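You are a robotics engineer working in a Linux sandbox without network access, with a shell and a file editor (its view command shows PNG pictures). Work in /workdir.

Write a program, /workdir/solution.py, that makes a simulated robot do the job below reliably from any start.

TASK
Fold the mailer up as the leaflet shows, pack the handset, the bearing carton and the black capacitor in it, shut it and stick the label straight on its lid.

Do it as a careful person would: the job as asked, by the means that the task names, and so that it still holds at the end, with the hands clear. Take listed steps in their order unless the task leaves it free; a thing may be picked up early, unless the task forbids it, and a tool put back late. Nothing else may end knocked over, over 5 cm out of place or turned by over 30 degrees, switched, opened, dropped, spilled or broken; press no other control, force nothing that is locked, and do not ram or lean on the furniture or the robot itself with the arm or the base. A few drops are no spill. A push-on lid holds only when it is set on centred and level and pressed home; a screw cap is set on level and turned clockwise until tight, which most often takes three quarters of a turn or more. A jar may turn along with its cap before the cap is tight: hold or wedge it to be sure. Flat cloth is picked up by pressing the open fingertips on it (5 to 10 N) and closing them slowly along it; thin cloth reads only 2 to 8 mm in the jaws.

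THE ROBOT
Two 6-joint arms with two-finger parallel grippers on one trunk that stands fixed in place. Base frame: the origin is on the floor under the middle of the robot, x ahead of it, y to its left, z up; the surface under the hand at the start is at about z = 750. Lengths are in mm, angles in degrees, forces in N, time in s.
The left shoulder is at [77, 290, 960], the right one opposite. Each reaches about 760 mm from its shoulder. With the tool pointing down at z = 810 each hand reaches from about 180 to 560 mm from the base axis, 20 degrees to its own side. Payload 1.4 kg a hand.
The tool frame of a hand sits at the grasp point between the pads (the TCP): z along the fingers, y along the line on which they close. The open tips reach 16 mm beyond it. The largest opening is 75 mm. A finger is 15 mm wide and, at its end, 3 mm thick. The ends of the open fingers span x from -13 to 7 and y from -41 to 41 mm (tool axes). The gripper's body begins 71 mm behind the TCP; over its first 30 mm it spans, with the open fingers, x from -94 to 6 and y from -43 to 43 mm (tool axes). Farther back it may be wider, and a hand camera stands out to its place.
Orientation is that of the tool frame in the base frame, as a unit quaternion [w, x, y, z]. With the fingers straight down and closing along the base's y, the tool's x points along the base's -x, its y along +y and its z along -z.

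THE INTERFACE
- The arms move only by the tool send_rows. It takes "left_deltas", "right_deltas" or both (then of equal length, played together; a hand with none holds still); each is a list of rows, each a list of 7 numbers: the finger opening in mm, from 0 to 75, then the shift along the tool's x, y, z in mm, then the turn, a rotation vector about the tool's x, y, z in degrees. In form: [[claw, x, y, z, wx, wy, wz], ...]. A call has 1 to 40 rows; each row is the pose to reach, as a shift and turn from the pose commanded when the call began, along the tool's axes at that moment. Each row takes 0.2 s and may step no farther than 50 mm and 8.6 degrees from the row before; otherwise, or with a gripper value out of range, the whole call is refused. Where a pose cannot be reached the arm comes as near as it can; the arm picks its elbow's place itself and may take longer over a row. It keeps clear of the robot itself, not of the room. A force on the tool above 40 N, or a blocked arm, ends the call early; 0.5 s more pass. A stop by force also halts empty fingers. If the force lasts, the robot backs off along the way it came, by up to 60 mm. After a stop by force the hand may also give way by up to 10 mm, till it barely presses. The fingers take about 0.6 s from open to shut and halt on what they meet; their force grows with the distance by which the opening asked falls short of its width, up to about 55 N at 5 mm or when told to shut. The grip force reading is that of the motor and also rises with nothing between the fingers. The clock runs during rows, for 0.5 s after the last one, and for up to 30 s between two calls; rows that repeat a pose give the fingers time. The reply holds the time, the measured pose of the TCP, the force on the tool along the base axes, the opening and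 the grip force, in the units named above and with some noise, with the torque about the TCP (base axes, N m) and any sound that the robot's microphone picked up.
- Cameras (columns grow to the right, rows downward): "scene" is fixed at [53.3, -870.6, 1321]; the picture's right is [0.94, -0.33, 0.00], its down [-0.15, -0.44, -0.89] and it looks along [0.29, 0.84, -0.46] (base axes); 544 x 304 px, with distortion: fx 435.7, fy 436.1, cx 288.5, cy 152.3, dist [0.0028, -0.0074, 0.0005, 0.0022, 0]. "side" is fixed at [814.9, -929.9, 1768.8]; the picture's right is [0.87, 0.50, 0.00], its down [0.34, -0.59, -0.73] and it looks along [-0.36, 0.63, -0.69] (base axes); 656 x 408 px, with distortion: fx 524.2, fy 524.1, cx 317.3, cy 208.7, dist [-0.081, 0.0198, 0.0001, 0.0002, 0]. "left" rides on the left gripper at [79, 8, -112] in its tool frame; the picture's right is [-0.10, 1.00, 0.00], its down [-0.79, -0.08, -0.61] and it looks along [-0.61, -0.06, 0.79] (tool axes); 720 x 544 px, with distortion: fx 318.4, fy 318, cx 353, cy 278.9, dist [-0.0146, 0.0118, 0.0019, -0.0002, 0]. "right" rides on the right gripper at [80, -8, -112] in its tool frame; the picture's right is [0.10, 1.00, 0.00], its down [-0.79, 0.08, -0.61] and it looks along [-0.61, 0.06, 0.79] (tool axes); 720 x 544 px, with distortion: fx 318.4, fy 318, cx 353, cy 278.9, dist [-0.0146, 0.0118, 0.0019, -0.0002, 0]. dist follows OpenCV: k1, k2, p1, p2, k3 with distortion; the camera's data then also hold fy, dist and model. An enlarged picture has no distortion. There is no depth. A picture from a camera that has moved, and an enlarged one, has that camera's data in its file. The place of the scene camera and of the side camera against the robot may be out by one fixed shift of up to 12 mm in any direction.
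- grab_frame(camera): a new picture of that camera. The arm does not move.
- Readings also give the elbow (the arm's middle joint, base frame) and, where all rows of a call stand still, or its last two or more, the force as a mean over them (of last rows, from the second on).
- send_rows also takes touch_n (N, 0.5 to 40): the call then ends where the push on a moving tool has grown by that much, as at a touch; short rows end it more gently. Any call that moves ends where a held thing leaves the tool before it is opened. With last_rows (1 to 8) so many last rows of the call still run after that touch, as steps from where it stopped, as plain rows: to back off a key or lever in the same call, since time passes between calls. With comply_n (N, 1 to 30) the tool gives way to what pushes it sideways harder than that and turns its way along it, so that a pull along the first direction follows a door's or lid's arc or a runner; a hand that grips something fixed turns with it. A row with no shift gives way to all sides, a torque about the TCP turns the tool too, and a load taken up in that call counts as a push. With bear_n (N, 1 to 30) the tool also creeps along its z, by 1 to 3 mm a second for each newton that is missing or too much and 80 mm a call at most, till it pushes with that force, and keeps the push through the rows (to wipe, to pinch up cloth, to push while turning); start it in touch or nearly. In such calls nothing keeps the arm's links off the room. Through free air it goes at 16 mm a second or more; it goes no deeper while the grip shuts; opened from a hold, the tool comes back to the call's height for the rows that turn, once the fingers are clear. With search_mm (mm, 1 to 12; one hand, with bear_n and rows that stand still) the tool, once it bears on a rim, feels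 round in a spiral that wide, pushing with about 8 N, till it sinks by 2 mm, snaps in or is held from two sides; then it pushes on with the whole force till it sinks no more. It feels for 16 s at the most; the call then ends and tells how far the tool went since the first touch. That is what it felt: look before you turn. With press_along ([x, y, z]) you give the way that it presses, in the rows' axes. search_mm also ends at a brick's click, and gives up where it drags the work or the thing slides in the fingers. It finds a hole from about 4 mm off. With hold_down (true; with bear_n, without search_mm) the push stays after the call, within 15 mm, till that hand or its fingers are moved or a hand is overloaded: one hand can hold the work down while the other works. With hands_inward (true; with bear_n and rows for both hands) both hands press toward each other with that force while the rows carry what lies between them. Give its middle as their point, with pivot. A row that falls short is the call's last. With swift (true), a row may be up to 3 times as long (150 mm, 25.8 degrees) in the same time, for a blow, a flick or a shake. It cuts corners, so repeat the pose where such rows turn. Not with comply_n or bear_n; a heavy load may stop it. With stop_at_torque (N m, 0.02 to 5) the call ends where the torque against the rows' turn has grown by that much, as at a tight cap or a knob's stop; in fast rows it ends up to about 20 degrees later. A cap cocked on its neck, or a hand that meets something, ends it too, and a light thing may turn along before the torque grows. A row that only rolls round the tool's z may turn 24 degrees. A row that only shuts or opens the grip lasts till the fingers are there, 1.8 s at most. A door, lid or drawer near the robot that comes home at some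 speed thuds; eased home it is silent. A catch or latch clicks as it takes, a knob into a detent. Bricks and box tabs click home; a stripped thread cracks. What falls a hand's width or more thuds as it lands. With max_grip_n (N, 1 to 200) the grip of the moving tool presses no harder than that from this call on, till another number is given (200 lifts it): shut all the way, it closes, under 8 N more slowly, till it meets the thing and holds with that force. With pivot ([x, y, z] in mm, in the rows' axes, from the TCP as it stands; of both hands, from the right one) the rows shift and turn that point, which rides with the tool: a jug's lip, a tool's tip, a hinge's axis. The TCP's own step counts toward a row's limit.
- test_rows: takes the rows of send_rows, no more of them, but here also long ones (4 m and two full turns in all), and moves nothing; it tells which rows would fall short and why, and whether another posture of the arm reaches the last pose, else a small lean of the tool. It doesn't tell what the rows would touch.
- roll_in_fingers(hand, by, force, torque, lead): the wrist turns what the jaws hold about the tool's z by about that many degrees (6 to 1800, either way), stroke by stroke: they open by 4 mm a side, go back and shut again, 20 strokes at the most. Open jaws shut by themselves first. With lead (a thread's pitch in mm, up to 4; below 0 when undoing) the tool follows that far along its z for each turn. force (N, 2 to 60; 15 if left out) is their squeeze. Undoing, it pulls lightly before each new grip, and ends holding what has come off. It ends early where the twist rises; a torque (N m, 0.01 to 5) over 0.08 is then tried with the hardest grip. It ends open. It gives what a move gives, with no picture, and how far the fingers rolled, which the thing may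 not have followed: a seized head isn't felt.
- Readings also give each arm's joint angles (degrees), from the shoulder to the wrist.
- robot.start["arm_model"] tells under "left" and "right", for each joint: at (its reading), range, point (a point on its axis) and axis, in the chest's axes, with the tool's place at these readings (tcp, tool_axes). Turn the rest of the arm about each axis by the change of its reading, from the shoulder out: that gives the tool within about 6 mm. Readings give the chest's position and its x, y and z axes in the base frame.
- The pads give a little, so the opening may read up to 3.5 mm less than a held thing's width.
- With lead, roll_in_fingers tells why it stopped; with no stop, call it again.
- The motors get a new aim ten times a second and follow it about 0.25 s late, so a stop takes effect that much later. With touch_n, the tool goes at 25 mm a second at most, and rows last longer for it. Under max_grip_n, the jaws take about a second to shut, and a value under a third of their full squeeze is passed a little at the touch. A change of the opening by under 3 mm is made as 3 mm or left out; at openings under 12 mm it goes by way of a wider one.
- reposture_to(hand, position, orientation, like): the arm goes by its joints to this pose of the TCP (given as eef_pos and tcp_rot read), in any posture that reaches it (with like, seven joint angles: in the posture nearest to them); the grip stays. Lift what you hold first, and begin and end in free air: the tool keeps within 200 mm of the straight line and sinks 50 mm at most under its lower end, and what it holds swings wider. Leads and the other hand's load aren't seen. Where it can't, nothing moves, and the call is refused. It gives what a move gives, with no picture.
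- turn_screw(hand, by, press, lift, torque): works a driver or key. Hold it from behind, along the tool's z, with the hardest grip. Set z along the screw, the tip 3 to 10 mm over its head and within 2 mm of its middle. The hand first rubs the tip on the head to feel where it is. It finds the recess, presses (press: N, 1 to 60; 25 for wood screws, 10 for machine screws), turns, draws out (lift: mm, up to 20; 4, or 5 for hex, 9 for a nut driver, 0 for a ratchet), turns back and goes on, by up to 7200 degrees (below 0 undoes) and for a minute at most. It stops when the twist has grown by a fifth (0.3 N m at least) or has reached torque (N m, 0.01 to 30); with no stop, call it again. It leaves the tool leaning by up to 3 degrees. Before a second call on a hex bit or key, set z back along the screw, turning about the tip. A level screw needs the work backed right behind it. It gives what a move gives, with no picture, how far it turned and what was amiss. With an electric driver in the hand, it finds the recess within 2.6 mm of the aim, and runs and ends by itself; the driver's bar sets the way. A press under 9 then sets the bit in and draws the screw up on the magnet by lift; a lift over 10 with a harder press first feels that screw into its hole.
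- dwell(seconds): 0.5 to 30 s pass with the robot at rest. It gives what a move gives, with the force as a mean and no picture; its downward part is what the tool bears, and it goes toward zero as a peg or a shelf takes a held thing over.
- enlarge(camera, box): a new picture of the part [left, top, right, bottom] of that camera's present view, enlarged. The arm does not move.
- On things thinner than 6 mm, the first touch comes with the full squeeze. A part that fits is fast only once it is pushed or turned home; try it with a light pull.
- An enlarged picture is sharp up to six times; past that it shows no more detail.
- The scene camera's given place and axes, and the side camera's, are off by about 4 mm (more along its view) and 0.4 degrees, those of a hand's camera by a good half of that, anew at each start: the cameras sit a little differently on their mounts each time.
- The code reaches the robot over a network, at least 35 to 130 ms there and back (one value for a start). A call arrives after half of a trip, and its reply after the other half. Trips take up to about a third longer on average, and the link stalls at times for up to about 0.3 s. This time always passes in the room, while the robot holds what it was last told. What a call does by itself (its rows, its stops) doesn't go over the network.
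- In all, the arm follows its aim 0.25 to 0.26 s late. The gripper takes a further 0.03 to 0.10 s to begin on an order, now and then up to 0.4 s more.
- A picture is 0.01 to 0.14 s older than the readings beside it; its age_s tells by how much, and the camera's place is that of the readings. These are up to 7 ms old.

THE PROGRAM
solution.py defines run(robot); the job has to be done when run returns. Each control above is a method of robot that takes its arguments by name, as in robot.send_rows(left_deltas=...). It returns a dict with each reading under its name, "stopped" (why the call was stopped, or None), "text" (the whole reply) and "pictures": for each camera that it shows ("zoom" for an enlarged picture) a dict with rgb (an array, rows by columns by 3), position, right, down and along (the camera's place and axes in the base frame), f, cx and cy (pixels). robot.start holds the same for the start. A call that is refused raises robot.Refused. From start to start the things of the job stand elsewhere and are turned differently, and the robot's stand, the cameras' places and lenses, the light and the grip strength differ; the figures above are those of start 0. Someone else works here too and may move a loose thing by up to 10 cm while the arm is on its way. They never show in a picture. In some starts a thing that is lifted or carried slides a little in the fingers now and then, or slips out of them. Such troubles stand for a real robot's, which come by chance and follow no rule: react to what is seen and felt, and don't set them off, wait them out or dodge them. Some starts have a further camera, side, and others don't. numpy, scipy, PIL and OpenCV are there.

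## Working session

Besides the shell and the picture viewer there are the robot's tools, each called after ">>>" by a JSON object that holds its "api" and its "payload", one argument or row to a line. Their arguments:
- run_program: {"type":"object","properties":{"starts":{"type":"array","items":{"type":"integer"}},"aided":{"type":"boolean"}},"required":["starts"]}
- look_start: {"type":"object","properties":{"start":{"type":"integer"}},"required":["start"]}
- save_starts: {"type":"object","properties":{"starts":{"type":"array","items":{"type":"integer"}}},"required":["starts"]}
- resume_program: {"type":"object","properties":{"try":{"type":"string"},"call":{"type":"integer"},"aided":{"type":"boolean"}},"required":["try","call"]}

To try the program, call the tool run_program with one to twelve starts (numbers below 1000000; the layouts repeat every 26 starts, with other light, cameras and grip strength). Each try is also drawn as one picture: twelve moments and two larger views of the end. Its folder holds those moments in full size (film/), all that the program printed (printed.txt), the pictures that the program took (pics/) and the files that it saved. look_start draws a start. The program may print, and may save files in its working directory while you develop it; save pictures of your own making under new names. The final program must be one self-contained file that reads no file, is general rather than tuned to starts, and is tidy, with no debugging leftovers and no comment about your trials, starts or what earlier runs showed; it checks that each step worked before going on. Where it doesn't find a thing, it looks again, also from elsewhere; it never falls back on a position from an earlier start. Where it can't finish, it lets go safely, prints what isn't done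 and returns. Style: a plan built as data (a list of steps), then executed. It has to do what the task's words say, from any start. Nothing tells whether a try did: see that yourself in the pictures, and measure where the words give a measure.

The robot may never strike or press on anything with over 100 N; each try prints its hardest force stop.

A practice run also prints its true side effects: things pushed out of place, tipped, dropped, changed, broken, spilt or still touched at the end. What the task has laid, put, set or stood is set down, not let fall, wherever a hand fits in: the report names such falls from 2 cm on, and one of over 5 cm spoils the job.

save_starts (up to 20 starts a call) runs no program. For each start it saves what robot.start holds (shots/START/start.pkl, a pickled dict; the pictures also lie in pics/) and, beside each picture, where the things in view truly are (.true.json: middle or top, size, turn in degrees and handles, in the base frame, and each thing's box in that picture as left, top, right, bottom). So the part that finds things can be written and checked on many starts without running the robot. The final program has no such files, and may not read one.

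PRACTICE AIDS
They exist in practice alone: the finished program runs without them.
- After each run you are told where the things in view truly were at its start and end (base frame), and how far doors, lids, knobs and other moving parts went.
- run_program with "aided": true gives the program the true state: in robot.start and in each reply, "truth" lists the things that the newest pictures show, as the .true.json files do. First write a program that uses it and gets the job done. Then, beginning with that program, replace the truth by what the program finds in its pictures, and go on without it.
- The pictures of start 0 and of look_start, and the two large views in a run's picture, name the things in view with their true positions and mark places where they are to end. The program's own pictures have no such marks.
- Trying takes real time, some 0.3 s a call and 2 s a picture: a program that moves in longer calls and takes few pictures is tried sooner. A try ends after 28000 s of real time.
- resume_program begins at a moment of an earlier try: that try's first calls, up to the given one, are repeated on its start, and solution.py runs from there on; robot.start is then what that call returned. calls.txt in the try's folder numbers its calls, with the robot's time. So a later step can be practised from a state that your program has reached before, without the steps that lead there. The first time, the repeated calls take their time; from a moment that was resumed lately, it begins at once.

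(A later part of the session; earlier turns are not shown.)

```bash
cd /workdir; cat runs/115_start428/printed.txt; cat sol/80_fold.py
```

```text
Trying to lift the lid off the board: the bearing carton is not to be seen
Trying to lift the lid off the board: the bearing carton is not to be seen
Trying to lift the lid off the board: the bearing carton is not to be seen
Trying to lift the lid off the board: the bearing carton is not to be seen
Trying to lift the lid off the board: the bearing carton is not to be seen
Not done: lift the lid off the board; fold the back wall up; fold the front wall up; fold the left ears in; roll the left wall over its ears; let the box go; fold the right ears in; roll the right wall over its ears; draw the box to where it is packed; pack the bearing carton; pack the black capacitor; pack the handset; fold the tuck and the right wing in; fold the left wing in; shut the lid; peel the label off its feeder; stick the label on the lid; leave the lid shut.
# ---------------------------------------------------------------------------- lifting the blank off the board

OVERHANG = 35
SEESAW_TILT = 17
FRONT_GIVE = 12     # by so much the front crease yields to the blank's weight
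FRONT_BENDS = (70, 64, 58, 52)
FIRST_BEND = 64
BACK_BENDS = (160, 156, 152)
UPRIGHT = 74        # from this angle on, the side walls will draw a wall or an ear upright
PIN_LEAVES = 125
WING_SPOT = (186, 120)
SCRAPE_FORCE = 6    # keeps a fingertip on the board while it pushes the blank's edge


def overhang(cell, floor):
    """How far the front wall's right corner stands out over the board's edge."""
    return cell.edge - apply(floor, (-118, -83, 0))[0]


def tipping_yaws(cell):
    """Between these yaws the left hand reaches the wing and the right one keeps clear of the robot's stand."""
    return np.interp(cell.edge, (250, 350), (-19.5, -16)), np.interp(cell.edge, (200, 250), (-7.5, -3))


def ready_to_tip(cell, floor):
    least, most = tipping_yaws(cell)
    return abs(overhang(cell, floor) - OVERHANG) < 8 and least < yaw_of(floor) < most


@lru_cache(maxsize=None)
def blank_rim():
    """Points on the flat blank's outline that a fingertip can stand beside, and the outward directions."""
    points, outward = (np.vstack(part) for part in zip(*map(panel_edges, PANELS)))
    covered = lambda spots: np.any([inside(panel[3], spots) for panel in PANELS.values()], axis=0)
    along = np.cross(UP, outward)
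    rim = ~covered(points + 4 * outward)
    free = rim.copy()
    for sideways in (-14, 0, 14):
        free &= covered(points - 3 * outward + sideways * along)
        for out in (5, 18, 30):
            free &= ~covered(points + out * outward + sideways * along)
    return points[rim], points[free], outward[free]


def slide_room(cell, floor, pivot, angle):
    """How near the blank comes to anything else while it turns about a pivot."""
    things = [apply(T, block_cloud((-l / 2, l / 2), (-w / 2, w / 2), (0, 0), 15))
              for name, T in cell.items.items() for l, w, _ in [ITEMS[name][0]]]
    things = np.vstack(things + [apply(cell.label, block_cloud(*FEEDER[:2], (0, 0), 15))])[:, :2]
    rooms = []
    for part in np.linspace(0, angle, int(abs(angle) / 6) + 2)[1:]:
        moved = about(pivot, rz(part)) @ floor
        rim = apply(moved, blank_rim()[0][::2])[:, :2]
        rooms += [np.linalg.norm(rim[:, None] - things, axis=2).min(), cell.edge + BOARD_DEPTH + 25 - rim[:, 0].max(),
                  rim[:, 0].min() - cell.edge + 90]
    return min(rooms)


def turns_that_ready(cell, floor):
    """Turns about a point of the blank that leave it ready to be tipped: (cost, pivot, angle)."""
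    spots = [(0, 198), (0, 160), (0, 110), (0, 50), (0, -50), (0, -110), (0, -160), (0, -198), (-90, 105), (-90, 0),
             (87, 105), (87, 0), (87, -105), (185, 105), (185, 0), (185, -105)]
    turns = []
    for pivot in apply(floor, np.c_[spots, np.full(len(spots), CARD / 2)]):
        angles = np.arange(*np.add(tipping_yaws(cell), (2, -2)), 0.25) - yaw_of(floor)
        misses = np.array([abs(overhang(cell, about(pivot, rz(a)) @ floor) - OVERHANG) for a in angles])
        if misses.min() < 2 and pivot[0] > cell.edge + 25:
            angle = angles[misses.argmin()]
            room = slide_room(cell, floor, pivot, angle)
            end = about(pivot, rz(angle)) @ floor
            cost = max(0, 25 - room) ** 2 / 10 + 0.5 * abs(yaw_of(end) + 11) + 0.05 * abs(end[1, 3]) + 0.1 * abs(angle)
            turns.append((cost, pivot, angle))
    return sorted(turns, key=lambda turn_: turn_[0])


def turns_toward_ready(cell):
    """The turns to try next, best first; where one will not do, the first of two."""
    floor = cell.mailer.floor
    turns = turns_that_ready(cell, floor)
    if turns and turns[0][0] < 25:
        return turns
    for spot, yaw in product(product((-30, 30, 87, 150), (-60, 0, 60)), (-35, -20, 0, 12)):
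        pivot, angle = apply(floor, (*spot, CARD / 2)), yaw - yaw_of(floor)
        second = turns_that_ready(cell, about(pivot, rz(angle)) @ floor) if abs(angle) > 4 else []
        if second:
            cost = max(0, 25 - slide_room(cell, floor, pivot, angle)) ** 2 / 10 + 0.1 * abs(angle)
            turns.append((8 + cost + second[0][0], pivot, angle))
    return sorted(turns, key=lambda turn_: turn_[0])


def plan_turn(cell, pivot, angle):
    """Which hand pushes the blank's edge to turn it, its poses, and the ways that it pushes."""
    _, points, outward = blank_rim()
    points, outward = apply(cell.mailer.floor, points), outward @ cell.mailer.floor[:3, :3].T
    ways = np.sign(angle) * np.cross(UP, points - pivot)
    levers = np.linalg.norm(ways, axis=1)
    square = -(ways * outward).sum(1) / levers
    motions = [about(pivot, rz(a)) for a in np.linspace(0, angle, int(abs(angle) / 12) + 2)]
    for i in np.argsort(-square ** 4 * np.minimum(levers, 300))[:40:3]:
        spots = [apply(motion, (*points[i, :2], BOARD_Z)) for motion in motions]
        pushes = [-motion[:3, :3] @ outward[i] for motion in motions]
        if square[i] < 0.8 or min(spot[0] for spot in spots) < cell.edge + 20:
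            continue
        hand = 'left' if np.mean(spots, axis=0)[1] > pivot[1] else 'right'

        def place(rotation, k):
            j = max(0, k - 2)
            T = standing(spots[j], rotation)
            T = pose(-pushes[j] * (((apply(T, FINGER_ENDS) - spots[j]) @ pushes[j]).max() + 9 * (k < 2))) @ T
            return raised(T, 25 * (k == 0)) if abs(rotation[:, 2] @ pushes[j]) < 0.4 else None

        rotations = leaning(cell, (0, 15, 30))
        scenes = [cell.obstacles(hand, without=('other hand',))] * (len(spots) + 2)
        try:
            poses = cell.choose(hand, rotations, place, scenes, change=swivel_costs(rotations),
                                penalties=np.array([10 * (1 + R[2, 2]) for R in rotations]))
        except Trouble:
            continue
        pin = pin_pose(cell, OTHER[hand], [pivot], toward=(0, -SIGN[hand], 3), without=('other hand',), beside=swept_by(cell, hand, poses))
        return hand, poses[1:], pushes, pin
    raise Trouble('no edge of the blank can be pushed')


def look_at_flat_blank(cell, hand, doubt=(15, 15, 0.3, 0.2, 0.2, 5)):
    cell.travel(hand, cell.vantage(hand, cell.mailer.point('floor', 0, 40 * SIGN[hand]), 300))
    cell.look([hand], floor_doubt=doubt)


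def slide_to_edge(cell):
    """Turn the blank about a fingertip until its right front corner stands out over the board's edge."""
    for _ in range(6):
        if ready_to_tip(cell, cell.mailer.floor):
            return
        for _, pivot, angle in turns_toward_ready(cell)[:12]:
            try:
                hand, poses, pushes, pin = plan_turn(cell, pivot, angle)
                break
            except Trouble:
                continue
        else:
            break
        park(cell, hand)
        come_down(cell, OTHER[hand], pin, 7)
        come_down(cell, hand, poses[0], SCRAPE_FORCE)
        force = 4.0
        cell.glide(hand, poses[1:], force * np.array(pushes) - SCRAPE_FORCE * UP, 50)
        for _ in range(2):
            force = float(np.clip(force + 0.8 * cell.push_force(hand, pushes[-1]), 1, 10))
            cell.glide(hand, poses[-1:], force * pushes[-1] - SCRAPE_FORCE * UP, 50)
        lift_off(cell, hand)
        lift_off(cell, OTHER[hand])
        cell.mailer = cell.mailer.moved(about(pivot, rz(angle)))
        park(cell, OTHER[hand])
        look_at_flat_blank(cell, hand)
    raise Trouble('the blank cannot be slid to the edge of the board')


def hinged(flat, angle):
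    """The blank swung up about its front crease."""
    return Mailer(flat.floor @ about(PANELS['front'][1], ry(-angle)), flat.angles | {'front': angle})


def tipped(cell, tilt):
    """The blank rocked on its front crease, as far as that is bent, and then on the board's edge."""
    bend = np.clip(cell.mailer.angles['front'] - FRONT_GIVE, 0, tilt)
    return hinged(cell.mailer, bend).moved(about((cell.edge, 0, BOARD_Z), ry(bend - tilt)))


def tip_blank(cell):
    """Press the overhanging corner down, so that the lid rises off the board."""
    spot = (-108, -72, CARD / 2)
    flat, high = cell.mailer, tipped(cell, SEESAW_TILT)
    T = pin_pose(cell, 'right', [flat.point('front', *spot)], [high], leans=(0, 12, 24, 34), without=('other hand',))
    park(cell, 'right')
    cell.travel('left', cell.vantage('left', high.point('lid', 130, 60), 280, heading=-70, lean=40, mailer=tipped(cell, 30),
                                     beside=swept_by(cell, 'right', [T, raised(T, 25)])))
    come_down(cell, 'right', T, 1, 15)
    lowered = pose(high.point('front', *spot) - flat.point('front', *spot)) @ T
    push_through(cell, 'right', [lowered], [-4 * UP], speed=20)
    cell.mailer = high
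    cell.look(['left'], floor_doubt=(8, 8, 10, 2, 7, 3))


def drawn_in(cell):
    return pose((max(0, 250 - cell.edge), 0, 0))


def laid_flat(cell):
    """The tipped blank with its floor back on the board, clear of the robot's stand."""
    normal = cell.mailer.floor[:3, 2]
    back = about((cell.edge, cell.mailer.floor[1, 3], BOARD_Z), turn(np.degrees(np.cross(normal, UP))))
    return cell.mailer.moved(drawn_in(cell) @ back).level()


def take_wing(cell):
    """Take the raised blank by its left wing, with a grip that can swing it far up."""
    flat = laid_flat(cell)
    plan = lambda bend: pinch_poses(cell, 'left', 'left wing', WING_SPOT, [cell.mailer, hinged(flat, 28), hinged(flat, bend)],
                                    range(-100, -39, 3), [27], [-1], 75, ('other hand',))
    pinch(cell, 'left', first_way(plan, FRONT_BENDS)[1], 75)
    cell.mailer = cell.mailer.folded({'left wing': 27})
    lift_off(cell, 'right')


def bend_front_wall(cell):
    """Hold the front wall down and swing the rest up, so that the wall will stand off the board."""
    flat, follow = laid_flat(cell), holding(cell, 'left', 'left wing')
    margin = lambda angle: joint_margin(cell.arms['left'].readings_for(follow(hinged(flat, angle))))
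    low = next((angle for angle in range(16, 28) if margin(angle) > 10), 28)
    cell.mailer = hinged(flat, low)
    cell.glide('left', [follow(cell.mailer)])

    def plan(bend):
        states = [hinged(flat, angle) for angle in np.linspace(low, bend, 5)]
        poses = [follow(state) for state in states]
        if margin(bend) < 2:
            raise Trouble('the left hand cannot swing the blank up')
        spots = [flat.point('front', -70, y, CARD / 2) for y in (45, 25)]
        return states, poses, pin_pose(cell, 'right', spots, states, beside=swept_by(cell, 'left', poses))

    states, poses, pin = first_way(plan, FRONT_BENDS)
    come_down(cell, 'right', pin, PIN_FORCE + 2)
    try:
        cell.glide('left', poses[1:], [2.7 * state.floor[:3, 2] for state in states[1:]], wait=3)
        cell.glide('left', poses[:1:-1], ZERO, 90)
    except Trouble:
        insist(cell, 'left', poses[0], ZERO, 60)
        raise
    lift_off(cell, 'right')
    cell.glide('left', poses[1:2])
    cell.mailer = states[1].folded({'front': sprung_back(states[-1].angles['front']) - 2})


def carry(cell, hand, panel, wish, suits, lift=35):
    """Carry the mailer by a held panel to the free place that is nearest to a wish (x, y, yaw) and suits."""
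    arm, start, follow = cell.arms[hand], cell.mailer, holding(cell, hand, panel)
    here = place_of(start)
    moved = lambda place: start.moved(lying(*place) @ inv(lying(*here)))
    things = cKDTree(cell.obstacles(hand, without=('other hand', *PANELS)))
    cloud = apply(inv(lying(*here)), thinned(np.vstack([start.cloud(), Mailer(lying(*here), start.angles).cloud()]), 10))
    room = lambda floor: things.query(apply(floor, cloud), distance_upper_bound=30)[0].min()
    least = min(12, room(lying(*here)) - 2)
    places = [here] + [place for place in product(wish[0] + np.arange(-45, 46, 15), wish[1] + np.arange(-120, 121, 15),
                                                  wish[2] + np.arange(-12, 13, 6)) if place[0] > cell.edge + 75]
    costs = [off_place(place, wish) + 3 * max(0, 30 - room(lying(*place))) + 15 * (place != here) for place in places]
    for _, place in sorted(zip(costs, places))[:60]:
        floors = [raised(blend(lying(*here), lying(*place), t), lift) for t in np.linspace(0, 1, 6)] + [lying(*place)]
        poses = [follow(start.moved(floor @ inv(lying(*here)))) for floor in floors] if place != here else []
        if all(joint_margin(arm.readings_for(T)) > 4 and room(floor) > least for T, floor in zip(poses, floors)) and suits(place):
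            if poses:
                cell.glide(hand, poses, ZERO, 80)
            cell.mailer = moved(place)
            return
    raise Trouble('there is no good place for the mailer')


def back_swing(cell, mailer, start, end, opening=0):
    """The states in which the back wall is folded over, and the poses of the hand that holds the wing."""
    states = stages(mailer.folded({'back': start}), 'back', PIN_LEAVES, 16)
    states += stages(states[-1], 'back', end, 10)[1:]
    return states, pinch_poses(cell, 'left', 'left wing', WING_SPOT, states, range(-135, -94, 5), range(-30, 41, 5),
                               [-1], opening, ('other hand',))


def work_place(cell):
    """Where both hands have room to work on the blank: x, y and yaw."""
    return 425, max(np.clip(cell.end - 380, -50, 0), cell.label[1, 3] + 310), 0


def place_off_feeder(cell):
    """Far enough from the label's feeder for the right hand to get under the right flap."""
    return 425, max(work_place(cell)[1], cell.label[1, 3] + 390), 0


def packing_place(cell):
    return 425, min(work_place(cell)[1], 0), 0


def off_place(place, wish):
    return abs(np.subtract(place, wish)) @ (1, 0.5, 2)


def place_of(mailer):
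    return *mailer.floor[:2, 3], mailer.yaw()


def carry_blank(cell):
    suits = lambda place: possible(back_swing, cell, Mailer(lying(*place), cell.mailer.angles), FIRST_BEND, BACK_BENDS[1])
    watch(cell, 'right')
    carry(cell, 'left', 'left wing', work_place(cell), suits)
    watch(cell, 'right')
    cell.look(['right'], {'front': 5, 'back': 3, 'lid': 3}, (8, 8, 8, 3, 3, 3))
< truncated lines 299-315 >
...lid'][:3, 2] for state in states])
    cell.mailer = states[-1]


def bend_back_wall(cell):
    """Press the floor down and swing the wing up as far as this grip allows."""
    high, follow = cell.mailer, holding(cell, 'left', 'left wing')
    front = high.point('floor', -56, 0)
    flat = Mailer(lying(*front[:2], high.yaw()) @ pose((56, 0, 0)), high.angles)
    lowering = [Mailer(blend(high.floor, flat.floor, t), flat.angles | {'back': 32 * t}) for t in (0.33, 0.67, 1)]
    cell.mailer = lowering[-1]
    T = pin_under_lid(cell)
    cell.mailer = high
    presses = [pose(apply(state.floor @ inv(flat.floor), apply(T, TIP)) - apply(T, TIP)) @ T for state in (high, *lowering)]
    cell.travel('right', raised(presses[0], 25), 0)
    cell.glide('right', presses[:1])
    cell.drive({'right': cell.path_through('right', presses[1:], -8 * UP),
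                'left': cell.path_through('left', [follow(state) for state in lowering])}, 40)
    cell.glide('right', [T], -PIN_FORCE * UP)
    cell.mailer = lowering[-1]
    swing_wing(cell)
    snap(cell, 'swung', ('side',)); tipinfo(cell, 'left'); tipinfo(cell, 'right')


def retake_wing(cell):
    """Take the wing again if it was lost while the lid was still low."""
    if not cell.pinches('left') and cell.mailer.angles['back'] < 50:
        states = stages(cell.mailer, 'back', FIRST_BEND, 22)
        bend = cell.mailer.angles['left wing'] + 12
        grip = pinch_poses(cell, 'left', 'left wing', WING_SPOT, states, range(-120, -39, 4), [bend], [-1], 50, ('other hand',))[1]
        come_down(cell, 'right', pin_under_lid(cell), PIN_FORCE)
        pinch(cell, 'left', grip, 50)
        cell.mailer = cell.mailer.folded({'left wing': bend})
        swing_wing(cell)


def raise_back_wall(cell):
    """Shift the grip and fold the lid far over the floor; the finger that holds the floor leaves on the way."""
    if cell.pinches('left'):
        states, poses = first_way(lambda end: back_swing(cell, cell.mailer, FIRST_BEND, end), BACK_BENDS)
        cell.grip('left', 14)
        cell.glide('left', poses[:1], 3 * states[0].poses['lid'][:3, 2])
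    else:
        states, (_, _, *poses) = first_way(lambda end: back_swing(cell, cell.mailer, cell.mailer.angles['back'], end, 50), BACK_BENDS)
        come_down(cell, 'right', pin_under_lid(cell), PIN_FORCE)
        pinch(cell, 'left', poses[0], 50)
    squeeze(cell, 'left', PINCH_FORCE + 10)
    snap(cell, 'regrasped', ('side',)); tipinfo(cell, 'left'); tipinfo(cell, 'right')
    pinned = sum(state.angles['back'] <= PIN_LEAVES for state in states)
    forces = [3.8 * state.poses['lid'][:3, 2] - 2 * UP for state in states]
    cell.glide('left', poses[1:pinned], forces[1:pinned])
    cell.mailer = states[pinned - 1]
    snap(cell, 'pin leaves', ('side',)); tipinfo(cell, 'left'); tipinfo(cell, 'right')
    T = cell.arms['right'].target()
    cell.glide('right', [T, backed(raised(T, 8), 110)], ZERO, 90)
    cell.mailer = states[-1]
    watch(cell, 'right')
    snap(cell, 'unpinned')
    cell.glide('left', poses[pinned:], -5 * UP, wait=1)
    snap(cell, 'over', ('scene', 'side', 'right')); tipinfo(cell, 'left')
    cell.wait(4)
    rest = sum(state.angles['back'] < 86 for state in states)
    cell.glide('left', poses[rest:][::-1], ZERO)
    cell.mailer = states[rest].folded({'left wing': 0})
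    let_go(cell, 'left')
    cell.mailer = cell.mailer.folded({'back': 88})
    watch(cell, 'left')
    cell.look(HANDS, {'back': 10, 'lid': 6, 'left wing': 12})


def raise_front_wall(cell):
    """Hold the blank down and push the wall over in line with that finger, so that the blank does not turn."""
    states = stages(cell.mailer, 'front', overfold(87))
    T = pin_pose(cell, 'left', floor_points(cell, (26, 93), (22, 93)), states, (34, 42, 51), (0.2, 1, 0))
    come_down(cell, 'left', T, PIN_FORCE + 2)
    fold_over(cell, 'right', 'front', [(-107, 62), (-98, 62)], 87, UPRIGHT, {'back': 3, 'left front ear': 10, 'right front ear': 10})
    lift_off(cell, 'left')
    watch(cell, 'left')
    cell.look(HANDS, {'front': 3, 'back': 3, 'left front ear': 5, 'right front ear': 5})


def hold_box(cell, hand):
    """Pinch the front wall on the hand's own side and press the box onto the board."""
    if cell.pinches(hand):
        return
    s = SIGN[hand]
    states = [cell.mailer, tilted(cell.mailer, OTHER[hand], CURL[0][0])]
    plan = lambda lean: pinch_poses(cell, hand, 'front', (-102, 41 * s), states, [-s * lean], [89], opening=30)
    grip = first_way(plan, (45, 38, 30))[1]
    pinch(cell, hand, grip)
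    cell.glide(hand, [grip], -PIN_FORCE * UP)
    cell.mailer = cell.mailer.folded({'front': 89})
    cell.look(HANDS, {'front': 3}, HELD_DOWN)


def release_box(cell, hand):
    if cell.pinches(hand):
        cell.glide(hand, [cell.arms[hand].target()], ZERO)
        let_go(cell, hand)
    watch(cell, hand)
    cell.look(HANDS, {'front': 3, 'back': 3, 'lid': 3})


def shift_box(cell, hand, place):
    """Draw the held box to a place, unless it is about there."""
    wish = place(cell)
    if off_place(place_of(cell.mailer), wish) > 20 or place_of(cell.mailer)[1] < wish[1] - 12:
        park(cell, OTHER[hand])
        cell.glide(hand, [cell.arms[hand].target()], ZERO)
        carry(cell, hand, 'front', wish, lambda found: found[1] > wish[1] - 12, 4)
        cell.glide(hand, [cell.arms[hand].target()], -PIN_FORCE * UP)
        watch(cell, OTHER[hand])
        cell.look(HANDS, {'front': 3, 'back': 3, 'lid': 3})


def fold_back_ear(cell, side):
    """Push low, lest the wall tips the ear into the flap, and rub downward at the end, lest the wall falls back."""
    s, box = SIDES[side], cell.mailer
    rotations = [aim(box.yaw() - s * heading, lean, s * spin)
                 for heading, lean, spin in product(range(0, 106, 15), (25, 35, 45, 55, 62), range(45, 136, 15))]
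    lid = box.folded({'back': box.angles['back'] + 4}).cloud(set(PANELS) - {'lid', 'tuck', f'{side} wing'})
    track = [(73, 126 * s), (74, 123 * s), (74, 116 * s), (68, 116 * s)]
    fold_over(cell, side, f'{side} back ear', track, 92, UPRIGHT, {'back': 10, 'front': 2}, rotations=rotations, beside=lid)


def fold_front_ear(cell, side):
    fold_over(cell, side, f'{side} front ear', [(-73, 120 * SIDES[side])], 88, UPRIGHT, {'back': 3, 'front': 2})


def square_back_wall(cell, side):
    """A folded wall gives easily backward; push it upright again by the lid's wing."""
    if cell.mailer.angles['back'] > 84:
        return
    wing = f'{side} wing'
    states = stages(cell.mailer, 'back', 95, 10)
    forces = [1.2 * state.poses[wing][:3, 2] for state in states]
    poses = sweep_poses(cell, side, wing, (180, 100 * SIDES[side]), states, forces, leaning(cell, (45, 57, 70)))
    cell.travel(side, poses[0], 0)
    cell.glide(side, poses[1:3])
    cell.glide(side, poses[3:], forces[1:], 40, wait=0.6)
    cell.mailer = states[-1]
    snap(cell, 'squared'); tipinfo(cell, side)
    cell.glide(side, poses[-2::-1], ZERO)
    cell.mailer = cell.mailer.folded({'back': 88})
    watch(cell, side)
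    cell.look(HANDS, {'back': 10, 'lid': 5, wing: 14}, HELD_DOWN)


# How high the holder lifts a side flap's end, and the angles of its outer and inner wall.
CURL = ((57, 0, 0), (36, 9, 7), (16, 18, 13), (0, 28, 20), (0, 45, 28), (0, 62, 34), (0, 78, 38), (0, 90, 42))
# The inner wall's angle, the opening of the jaws and how far they lean in over the box.
ROLL = ((42, 64, 14), (70, 64, 14), (92, 64, 14), (112, 50, 12), (135, 38, 7), (157, 22, 0))
ROLL_AGAIN = ((98, 56, 16), *ROLL[-3:])
FLAP_END = 212
FRONT_HELD = 87     # the side wall's top catches on a front wall that leans in, and on its ear if it leans far out


def tilted(mailer, side, lift):
    """The box with the end of one side flap lifted; it rests on the other side's wall, or on its flap's end."""
    s, rest = SIDES[side], 87 if mailer.angles[f'{OTHER[side]} outer'] > 45 else FLAP_END
    return Mailer(mailer.floor @ about((0, -rest * s, 0), rx(s * np.degrees(lift / (rest + FLAP_END)))), mailer.angles)


def curled(mailer, side, outer, inner):
    return mailer.folded({f'{side} outer': outer, f'{side} top': inner / 2, f'{side} inner': inner / 2})


def curl_of(mailer, side):
    return mailer.angles[f'{side} outer'], mailer.angles[f'{side} top'] + mailer.angles[f'{side} inner']


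def rolled_in(cell, side):
    return np.greater(curl_of(cell.mailer, side), (83, 164 if side in cell.clicked else 175)).all()


def curl_forces(states, side):
    return np.array([state.poses[f'{side} inner'][:3, 2] * (1 + state.angles[f'{side} inner'] / 14) for state in states])


def roll_poses(cell, side, steps):
    """How the jaws straddle a raised wall while one finger rolls its inner wall over; the last pose squeezes it."""
    s, box = SIDES[side], cell.mailer
    states = [curled(box, side, 90, inner) for inner, _, _ in steps] + [curled(box, side, 90, 180)]
    handled = tuple(f'{side} {part}' for part in ('outer', 'top', 'inner', 'front ear', 'back ear'))

    def place(lean, k):
        R = box.floor[:3, :3] @ rx(-s * steps[k][2] if k < len(steps) else 0) @ aim(0, lean, 0)
        if k == len(steps):
            return standing(box.point('floor', 0, 83.5 * s, 22), R)
        touch = standing(states[k].point(f'{side} inner', 0, 191 * s, -CARD / 2), R, -states[k].poses[f'{side} inner'][:3, 2])
        return touch @ pose((0, s * steps[k][1] / 2, 0))

    return states, cell.choose(side, range(8, 37, 4), place, [cell.obstacles(side, state, handled) for state in states],
                               [opening for _, opening, _ in steps] + [10], forces=[ZERO] * len(steps) + [-20 * UP])


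def seat_tabs(cell, hand, T):
    """Squeeze the rolled wall shut and slide the fingers down it till both tabs click into the floor."""
    before = cell.clicks
    for force in (7, 10, 7, 12):
        cell.arms[hand].opening = 0
        insist(cell, hand, T, ZERO, 20, wait=1.2, max_grip_n=15)
        if cell.arms[hand].width < 3:
            raise Trouble(f'the {hand} fingers miss the wall')
        T = T @ pose((0, -cell.miss(hand) @ T[:3, 1], 0))
        snap(cell, 'squeezed', (OTHER[hand],)); tipinfo(cell, hand)
        insist(cell, hand, raised(T, -14), -1.8 * force * UP, 15, wait=0.6, max_grip_n=force)
        snap(cell, 'slid', (OTHER[hand],)); tipinfo(cell, hand)
        cell.glide(hand, [cell.arms[hand].tool()], ZERO)
        if cell.clicks > before:
            cell.clicked.add(hand)
        if cell.clicks > before + 1:
            return
        cell.grip(hand, 16)
        cell.glide(hand, [raised(T, 4)])
    raise Trouble('the tabs do not click into the floor')


def lift_flap(cell, side, follow):
    """Tilt the held box till its flap is seen high enough for a fingertip to get under it; gives the lift that took."""
    holder, box, lift = OTHER[side], cell.mailer, CURL[0][0]
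    cell.mailer = tilted(box, side, lift)
    cell.glide(holder, [follow(box)], ZERO)
    for _ in range(4):
        cell.glide(holder, [follow(tilted(box, side, lift))], ZERO)
        cell.settle(holder)
        cell.look(HANDS, {'front': 3, f'{side} outer': 2, f'{holder} outer': 2}, (3, 3, 4, 4, 4, 2))
        lack = BOARD_Z + CURL[0][0] - cell.mailer.point(f'{side} inner', 0, FLAP_END * SIDES[side])[2]
        report(cell, 'tilt %.1f lack %.1f' % (lift, lack))
        if lack < 6:
            return lift
        lift += min(25, lack)
    raise Trouble(f'the {side} flap does not come off the board')


def curl_flap(cell, side, follow, ending):
    """Get a fingertip under a side flap, tilting the box while the flap lies low, and push the flap upright."""
    holder, box, (outer, inner) = OTHER[side], cell.mailer, curl_of(cell.mailer, side)
    steps = CURL if outer < 18 else [(0, min(outer, 70), inner)] + [step for step in CURL if step[1] > min(outer, 70) + 6]
    states = [tilted(curled(box, side, *angles), side, lift) for lift, *angles in steps]
    lowered, forces = sum(lift > 0 for lift, _, _ in steps), curl_forces(states, side)
    scale = lift_flap(cell, side, follow) / CURL[0][0] if lowered else 0
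    poses = sweep_poses(cell, side, f'{side} inner', (0, 191 * SIDES[side]), states, forces, ending=ending[:3, :3])
    cell.travel(side, poses[0], 0)
    cell.glide(side, poses[1:3])
    if lowered:
        lowering = [follow(tilted(box, side, scale * lift)) for lift, _, _ in CURL[1:lowered + 1]]
        cell.drive({side: cell.path_through(side, poses[3:lowered + 3], forces[1:lowered + 1]),
                    holder: cell.path_through(holder, lowering)}, 40)
        cell.glide(holder, [follow(box)], -PIN_FORCE * UP)
    cell.glide(side, poses[lowered + 3:], forces[lowered + 1:])
    cell.arms[side].opening = 13


def raise_sprung_wall(cell, side, straddle):
    """Straddle a rolled wall that has sprung open, as it lies, and swing it upright."""
    point, axis = cell.mailer.hinge(f'{side} outer')
    poses = [about(point, turn(axis * (angle - 90))) @ straddle for angle in spaced(curl_of(cell.mailer, side)[0] - 6, 90, 12)]
    cell.travel(side, backed(poses[0], 50), ROLL_AGAIN[0][1])
    cell.glide(side, poses[:1])
    cell.glide(side, poses[1:], -2 * SIDES[side] * cell.mailer.floor[:3, 1] - UP, 40)


def lean_front_wall(cell, holder):
    """Turn the jaws that hold the front wall till it leans out a little, or stands square once a side wall holds it."""
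    arm, (point, axis) = cell.arms[holder], cell.mailer.hinge('front')
    inward = arm.tool()[:3, 1] * np.sign(arm.tool()[:3, 1] @ cell.mailer.floor[:3, 0])
    excess = np.degrees(np.arccos(inward[2])) - (89.5 if cell.clicked else FRONT_HELD)
    if excess > 1:
        insist(cell, holder, about(point, turn(-excess * axis)) @ arm.target(), None, 40)


def roll_side(cell, side):
    """Raise the side wall, roll its inner wall in over the ears and squeeze it home."""
    holder, box = OTHER[side], cell.mailer
    follow, steps = holding(cell, holder, 'front', True), ROLL if curl_of(box, side)[1] < 60 else ROLL_AGAIN
    rolled, rolls = roll_poses(cell, side, steps)
    if steps is ROLL:
        curl_flap(cell, side, follow, rolls[0])
    else:
        raise_sprung_wall(cell, side, rolls[0])
    drift = pose((cell.arms[holder].tip() - apply(follow(box), TIP)) * (1, 1, 0))
    lean_front_wall(cell, holder)
    forces = curl_forces(rolled, side) - 2.5 * SIDES[side] * box.floor[:3, 1]
    for k, (inner, opening, _) in enumerate(steps):
        cell.mailer = rolled[k].moved(drift)
        snap(cell, 'rolling', ()) if k == 0 else 0; tipinfo(cell, side)
        insist(cell, side, drift @ rolls[k], forces[k] if inner < 120 else -3 * UP, 40, opening=opening)
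        if cell.miss(side)[2] < -12:
            raise Trouble(f'the {side} hand is held up by something')
    cell.glide(holder, [cell.arms[holder].tool()], -2 * UP)
    cell.mailer = rolled[-1].moved(drift)
    seat_tabs(cell, side, drift @ rolls[-1])
    let_go(cell, side, 30, 75)
    watch(cell, side)
    cell.look(HANDS, {f'{side} outer': 3, f'{side} inner': 8, 'back': 2, 'lid': 3}, HELD_DOWN)
```

View /workdir/runs/115_start428/film.png

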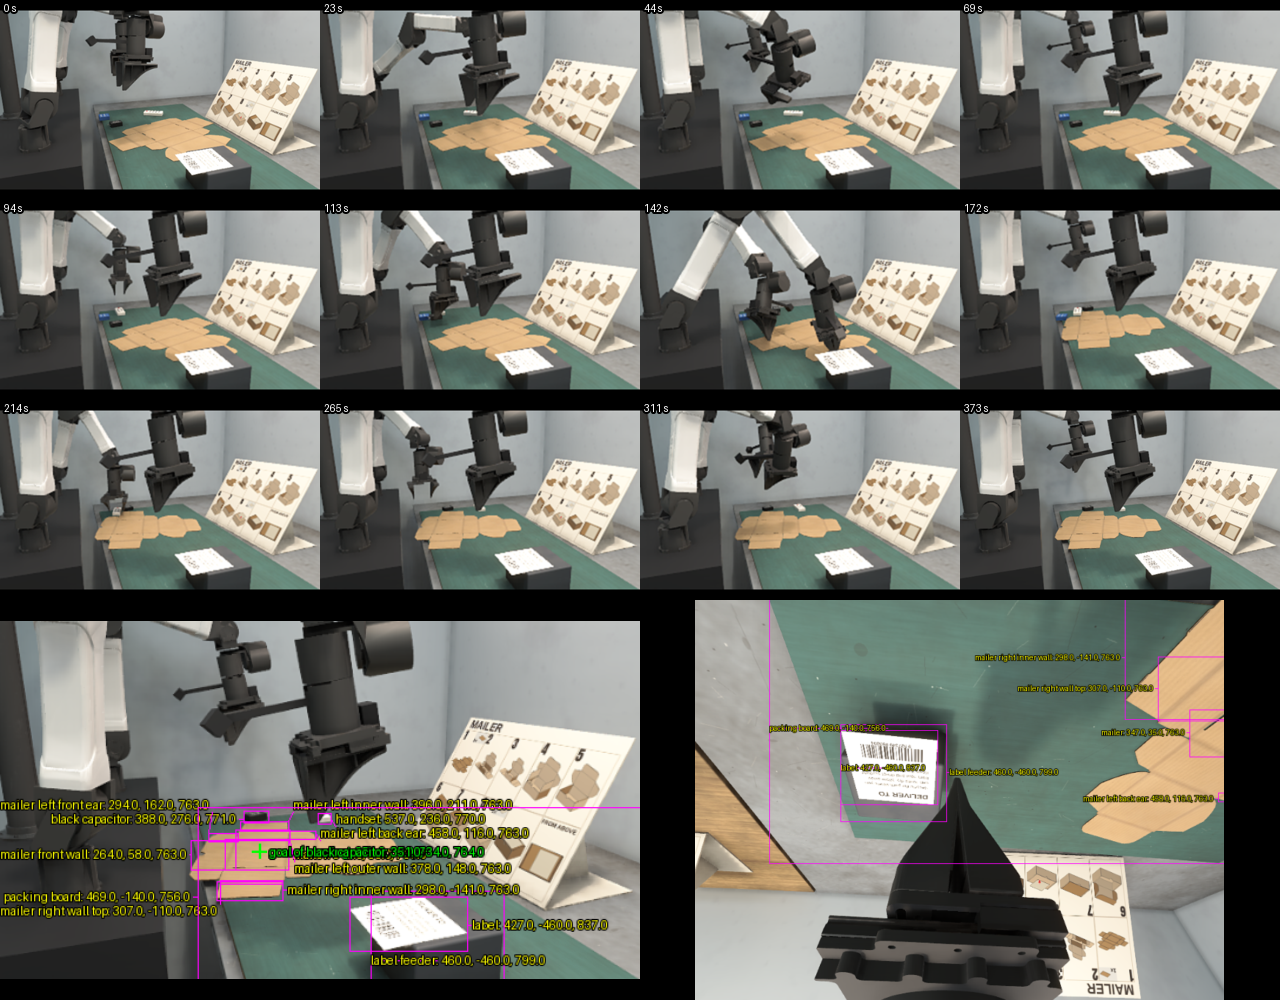

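```bash
cd /workdir; cat runs/115_start428/calls.txt | cut -c1-220 | head -150; ls runs/115_start428/pics
```

```text
1 0.5 s test_rows
2 2.6 s send_rows
3 2.7 s test_rows
4 4.7 s send_rows
5 5.3 s test_rows
6 10.3 s send_rows
7 10.4 s grab_frame
8 10.6 s test_rows
9 12.6 s send_rows
10 12.7 s grab_frame
11 12.8 s test_rows
12 14.4 s send_rows
13 14.5 s grab_frame
14 14.7 s test_rows
15 17.6 s send_rows
16 17.7 s grab_frame
17 17.9 s test_rows
18 21.1 s send_rows
19 21.2 s grab_frame
20 21.4 s test_rows
21 23.3 s send_rows
22 23.4 s grab_frame
23 23.6 s test_rows
24 25.0 s send_rows
25 25.1 s grab_frame
26 25.3 s test_rows
27 28.0 s send_rows
28 28.3 s test_rows
29 32.5 s send_rows
30 32.5 s grab_frame
31 32.7 s test_rows
32 34.4 s send_rows
33 34.5 s grab_frame
34 34.7 s test_rows
35 37.1 s send_rows
36 37.1 s grab_frame
37 37.3 s test_rows
38 38.9 s send_rows
39 39.0 s grab_frame
40 39.2 s test_rows
41 44.0 s send_rows
42 44.0 s test_rows
43 44.8 s send_rows
44 44.8 s grab_frame
45 45.0 s test_rows
46 47.2 s send_rows
47 47.3 s grab_frame
48 47.5 s test_rows
49 49.7 s send_rows
50 49.7 s grab_frame
51 50.0 s test_rows
52 52.7 s send_rows
53 53.6 s enlarge
54 53.7 s enlarge
55 54.0 s test_rows
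56 55.8 s send_rows
57 55.8 s grab_frame
58 56.1 s test_rows
59 57.2 s send_rows
60 57.3 s grab_frame
61 60.3 s test_rows
62 62.3 s send_rows
63 62.5 s test_rows
64 64.2 s send_rows
65 64.3 s grab_frame
66 64.5 s test_rows
67 65.9 s send_rows
68 65.9 s grab_frame
69 66.9 s test_rows
70 68.7 s send_rows
71 69.6 s test_rows
72 70.6 s send_rows
73 70.9 s test_rows
74 73.1 s send_rows
75 73.2 s grab_frame
76 73.5 s test_rows
77 74.7 s send_rows
78 74.8 s grab_frame
79 75.0 s test_rows
80 76.0 s send_rows
81 76.0 s test_rows
82 77.4 s send_rows
83 77.5 s test_rows
84 78.2 s send_rows
85 78.3 s test_rows
86 79.1 s send_rows
87 79.1 s test_rows
88 83.3 s send_rows
89 83.4 s test_rows
90 84.7 s send_rows
91 84.8 s test_rows
92 87.2 s send_rows
93 87.3 s test_rows
94 88.3 s send_rows
95 88.3 s test_rows
96 90.1 s send_rows
97 90.1 s test_rows
98 91.7 s send_rows
99 91.8 s test_rows
100 93.8 s send_rows
101 93.8 s test_rows
102 95.4 s send_rows
103 95.5 s grab_frame
104 96.5 s test_rows
105 97.5 s send_rows
106 97.8 s test_rows
107 101.2 s send_rows
108 101.3 s grab_frame
109 101.5 s test_rows
110 102.6 s send_rows
111 102.7 s grab_frame
112 102.9 s test_rows
113 103.8 s send_rows
114 103.9 s test_rows
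115 105.1 s send_rows
116 105.1 s test_rows
117 105.9 s send_rows
118 106.0 s test_rows
119 106.7 s send_rows
120 106.8 s test_rows
121 107.5 s send_rows
122 107.6 s test_rows
123 111.6 s send_rows
124 111.6 s test_rows
125 112.8 s send_rows
126 112.9 s test_rows
127 116.4 s send_rows
128 116.5 s test_rows
129 117.2 s send_rows
130 117.3 s test_rows
131 118.3 s send_rows
132 118.3 s test_rows
133 119.1 s send_rows
134 119.2 s test_rows
135 119.9 s send_rows
136 120.0 s test_rows
137 121.8 s send_rows
138 121.8 s test_rows
139 123.4 s send_rows
140 123.5 s test_rows
141 125.4 s send_rows
142 125.5 s test_rows
143 127.0 s send_rows
144 127.1 s grab_frame
145 130.1 s test_rows
146 131.1 s send_rows
147 131.2 s test_rows
148 134.2 s send_rows
149 134.2 s grab_frame
150 134.3 s enlarge
000_left.json
000_left.png
000_right.json
000_right.png
000_scene.json
000_scene.png
000_side.json
000_side.png
009_left.json
009_left.png
012_left.json
012_left.png
015_left.json
015_left.png
019_left.json
019_left.png
022_left.json
022_left.png
026_left.json
026_left.png
029_left.json
029_left.png
035_right.json
035_right.png
038_right.json
038_right.png
041_right.json
041_right.png
045_right.json
045_right.png
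051_right.json
051_right.png
054_right.json
054_right.png
058_right.json
058_right.png
061_zoom.json
061_zoom.png
062_zoom.json
062_zoom.png
066_left.json
066_left.png
069_left.json
069_left.png
075_right.json
075_right.png
078_right.json
078_right.png
086_left.json
086_left.png
090_left.json
090_left.png
118_left.json
118_left.png
124_left.json
124_left.png
127_left.json
127_left.png
164_left.json
164_left.png
170_left.json
170_left.png
171_zoom.json
171_zoom.png
172_zoom.json
172_zoom.png
200_right.json
200_right.png
201_zoom.json
201_zoom.png
202_zoom.json
202_zoom.png
208_left.json
208_left.png
209_zoom.json
209_zoom.png
210_zoom.json
210_zoom.png
237_right.json
237_right.png
238_zoom.json
238_zoom.png
239_zoom.json
239_zoom.png
245_left.json
245_left.png
250_left.json
250_left.png
253_left.json
253_left.png
282_left.json
282_left.png
288_left.json
288_left.png
291_left.json
291_left.png
294_left.json
294_left.png
297_left.json
297_left.png
300_left.json
300_left.png
303_left.json
303_left.png
313_left.json
313_left.png
314_right.json
314_right.png
315_zoom.json
315_zoom.png
316_zoom.json
316_zoom.png
317_left.json
317_left.png
318_right.json
318_right.png
319_zoom.json
319_zoom.png
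320_zoom.json
320_zoom.png
326_left.json
326_left.png
329_left.json
329_left.png
332_left.json
332_left.png
335_left.json
335_left.png
338_left.json
338_left.png
341_left.json
341_left.png
351_left.json
351_left.png
352_right.json
352_right.png
353_zoom.json
353_zoom.png
354_zoom.json
354_zoom.png
355_left.json
355_left.png
356_right.json
356_right.png
357_zoom.json
357_zoom.png
358_zoom.json
358_zoom.png
363_left.json
363_left.png
366_left.json
366_left.png
370_left.json
370_left.png
373_left.json
373_left.png
376_left.json
376_left.png
379_left.json
379_left.png
389_left.json
389_left.png
390_right.json
390_right.png
391_zoom.json
391_zoom.png
392_zoom.json
392_zoom.png
393_left.json
393_left.png
394_right.json
394_right.png
395_zoom.json
395_zoom.png
396_zoom.json
396_zoom.png
401_left.json
401_left.png
404_left.json
404_left.png
407_left.json
407_left.png
410_left.json
410_left.png
414_left.json
414_left.png
417_left.json
417_left.png
426_left.json
426_left.png
427_right.json
427_right.png
428_zoom.json
428_zoom.png
429_zoom.json
429_zoom.png
430_left.json
430_left.png
431_right.json
431_right.png
432_zoom.json
432_zoom.png
433_zoom.json
433_zoom.png
438_left.json
438_left.png
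442_left.json
442_left.png
445_left.json
445_left.png
448_left.json
448_left.png
451_left.json
451_left.png
454_left.json
454_left.png
464_left.json
464_left.png
465_right.json
465_right.png
466_zoom.json
466_zoom.png
467_zoom.json
467_zoom.png
468_left.json
468_left.png
469_right.json
469_right.png
470_zoom.json
470_zoom.png
471_zoom.json
471_zoom.png
```

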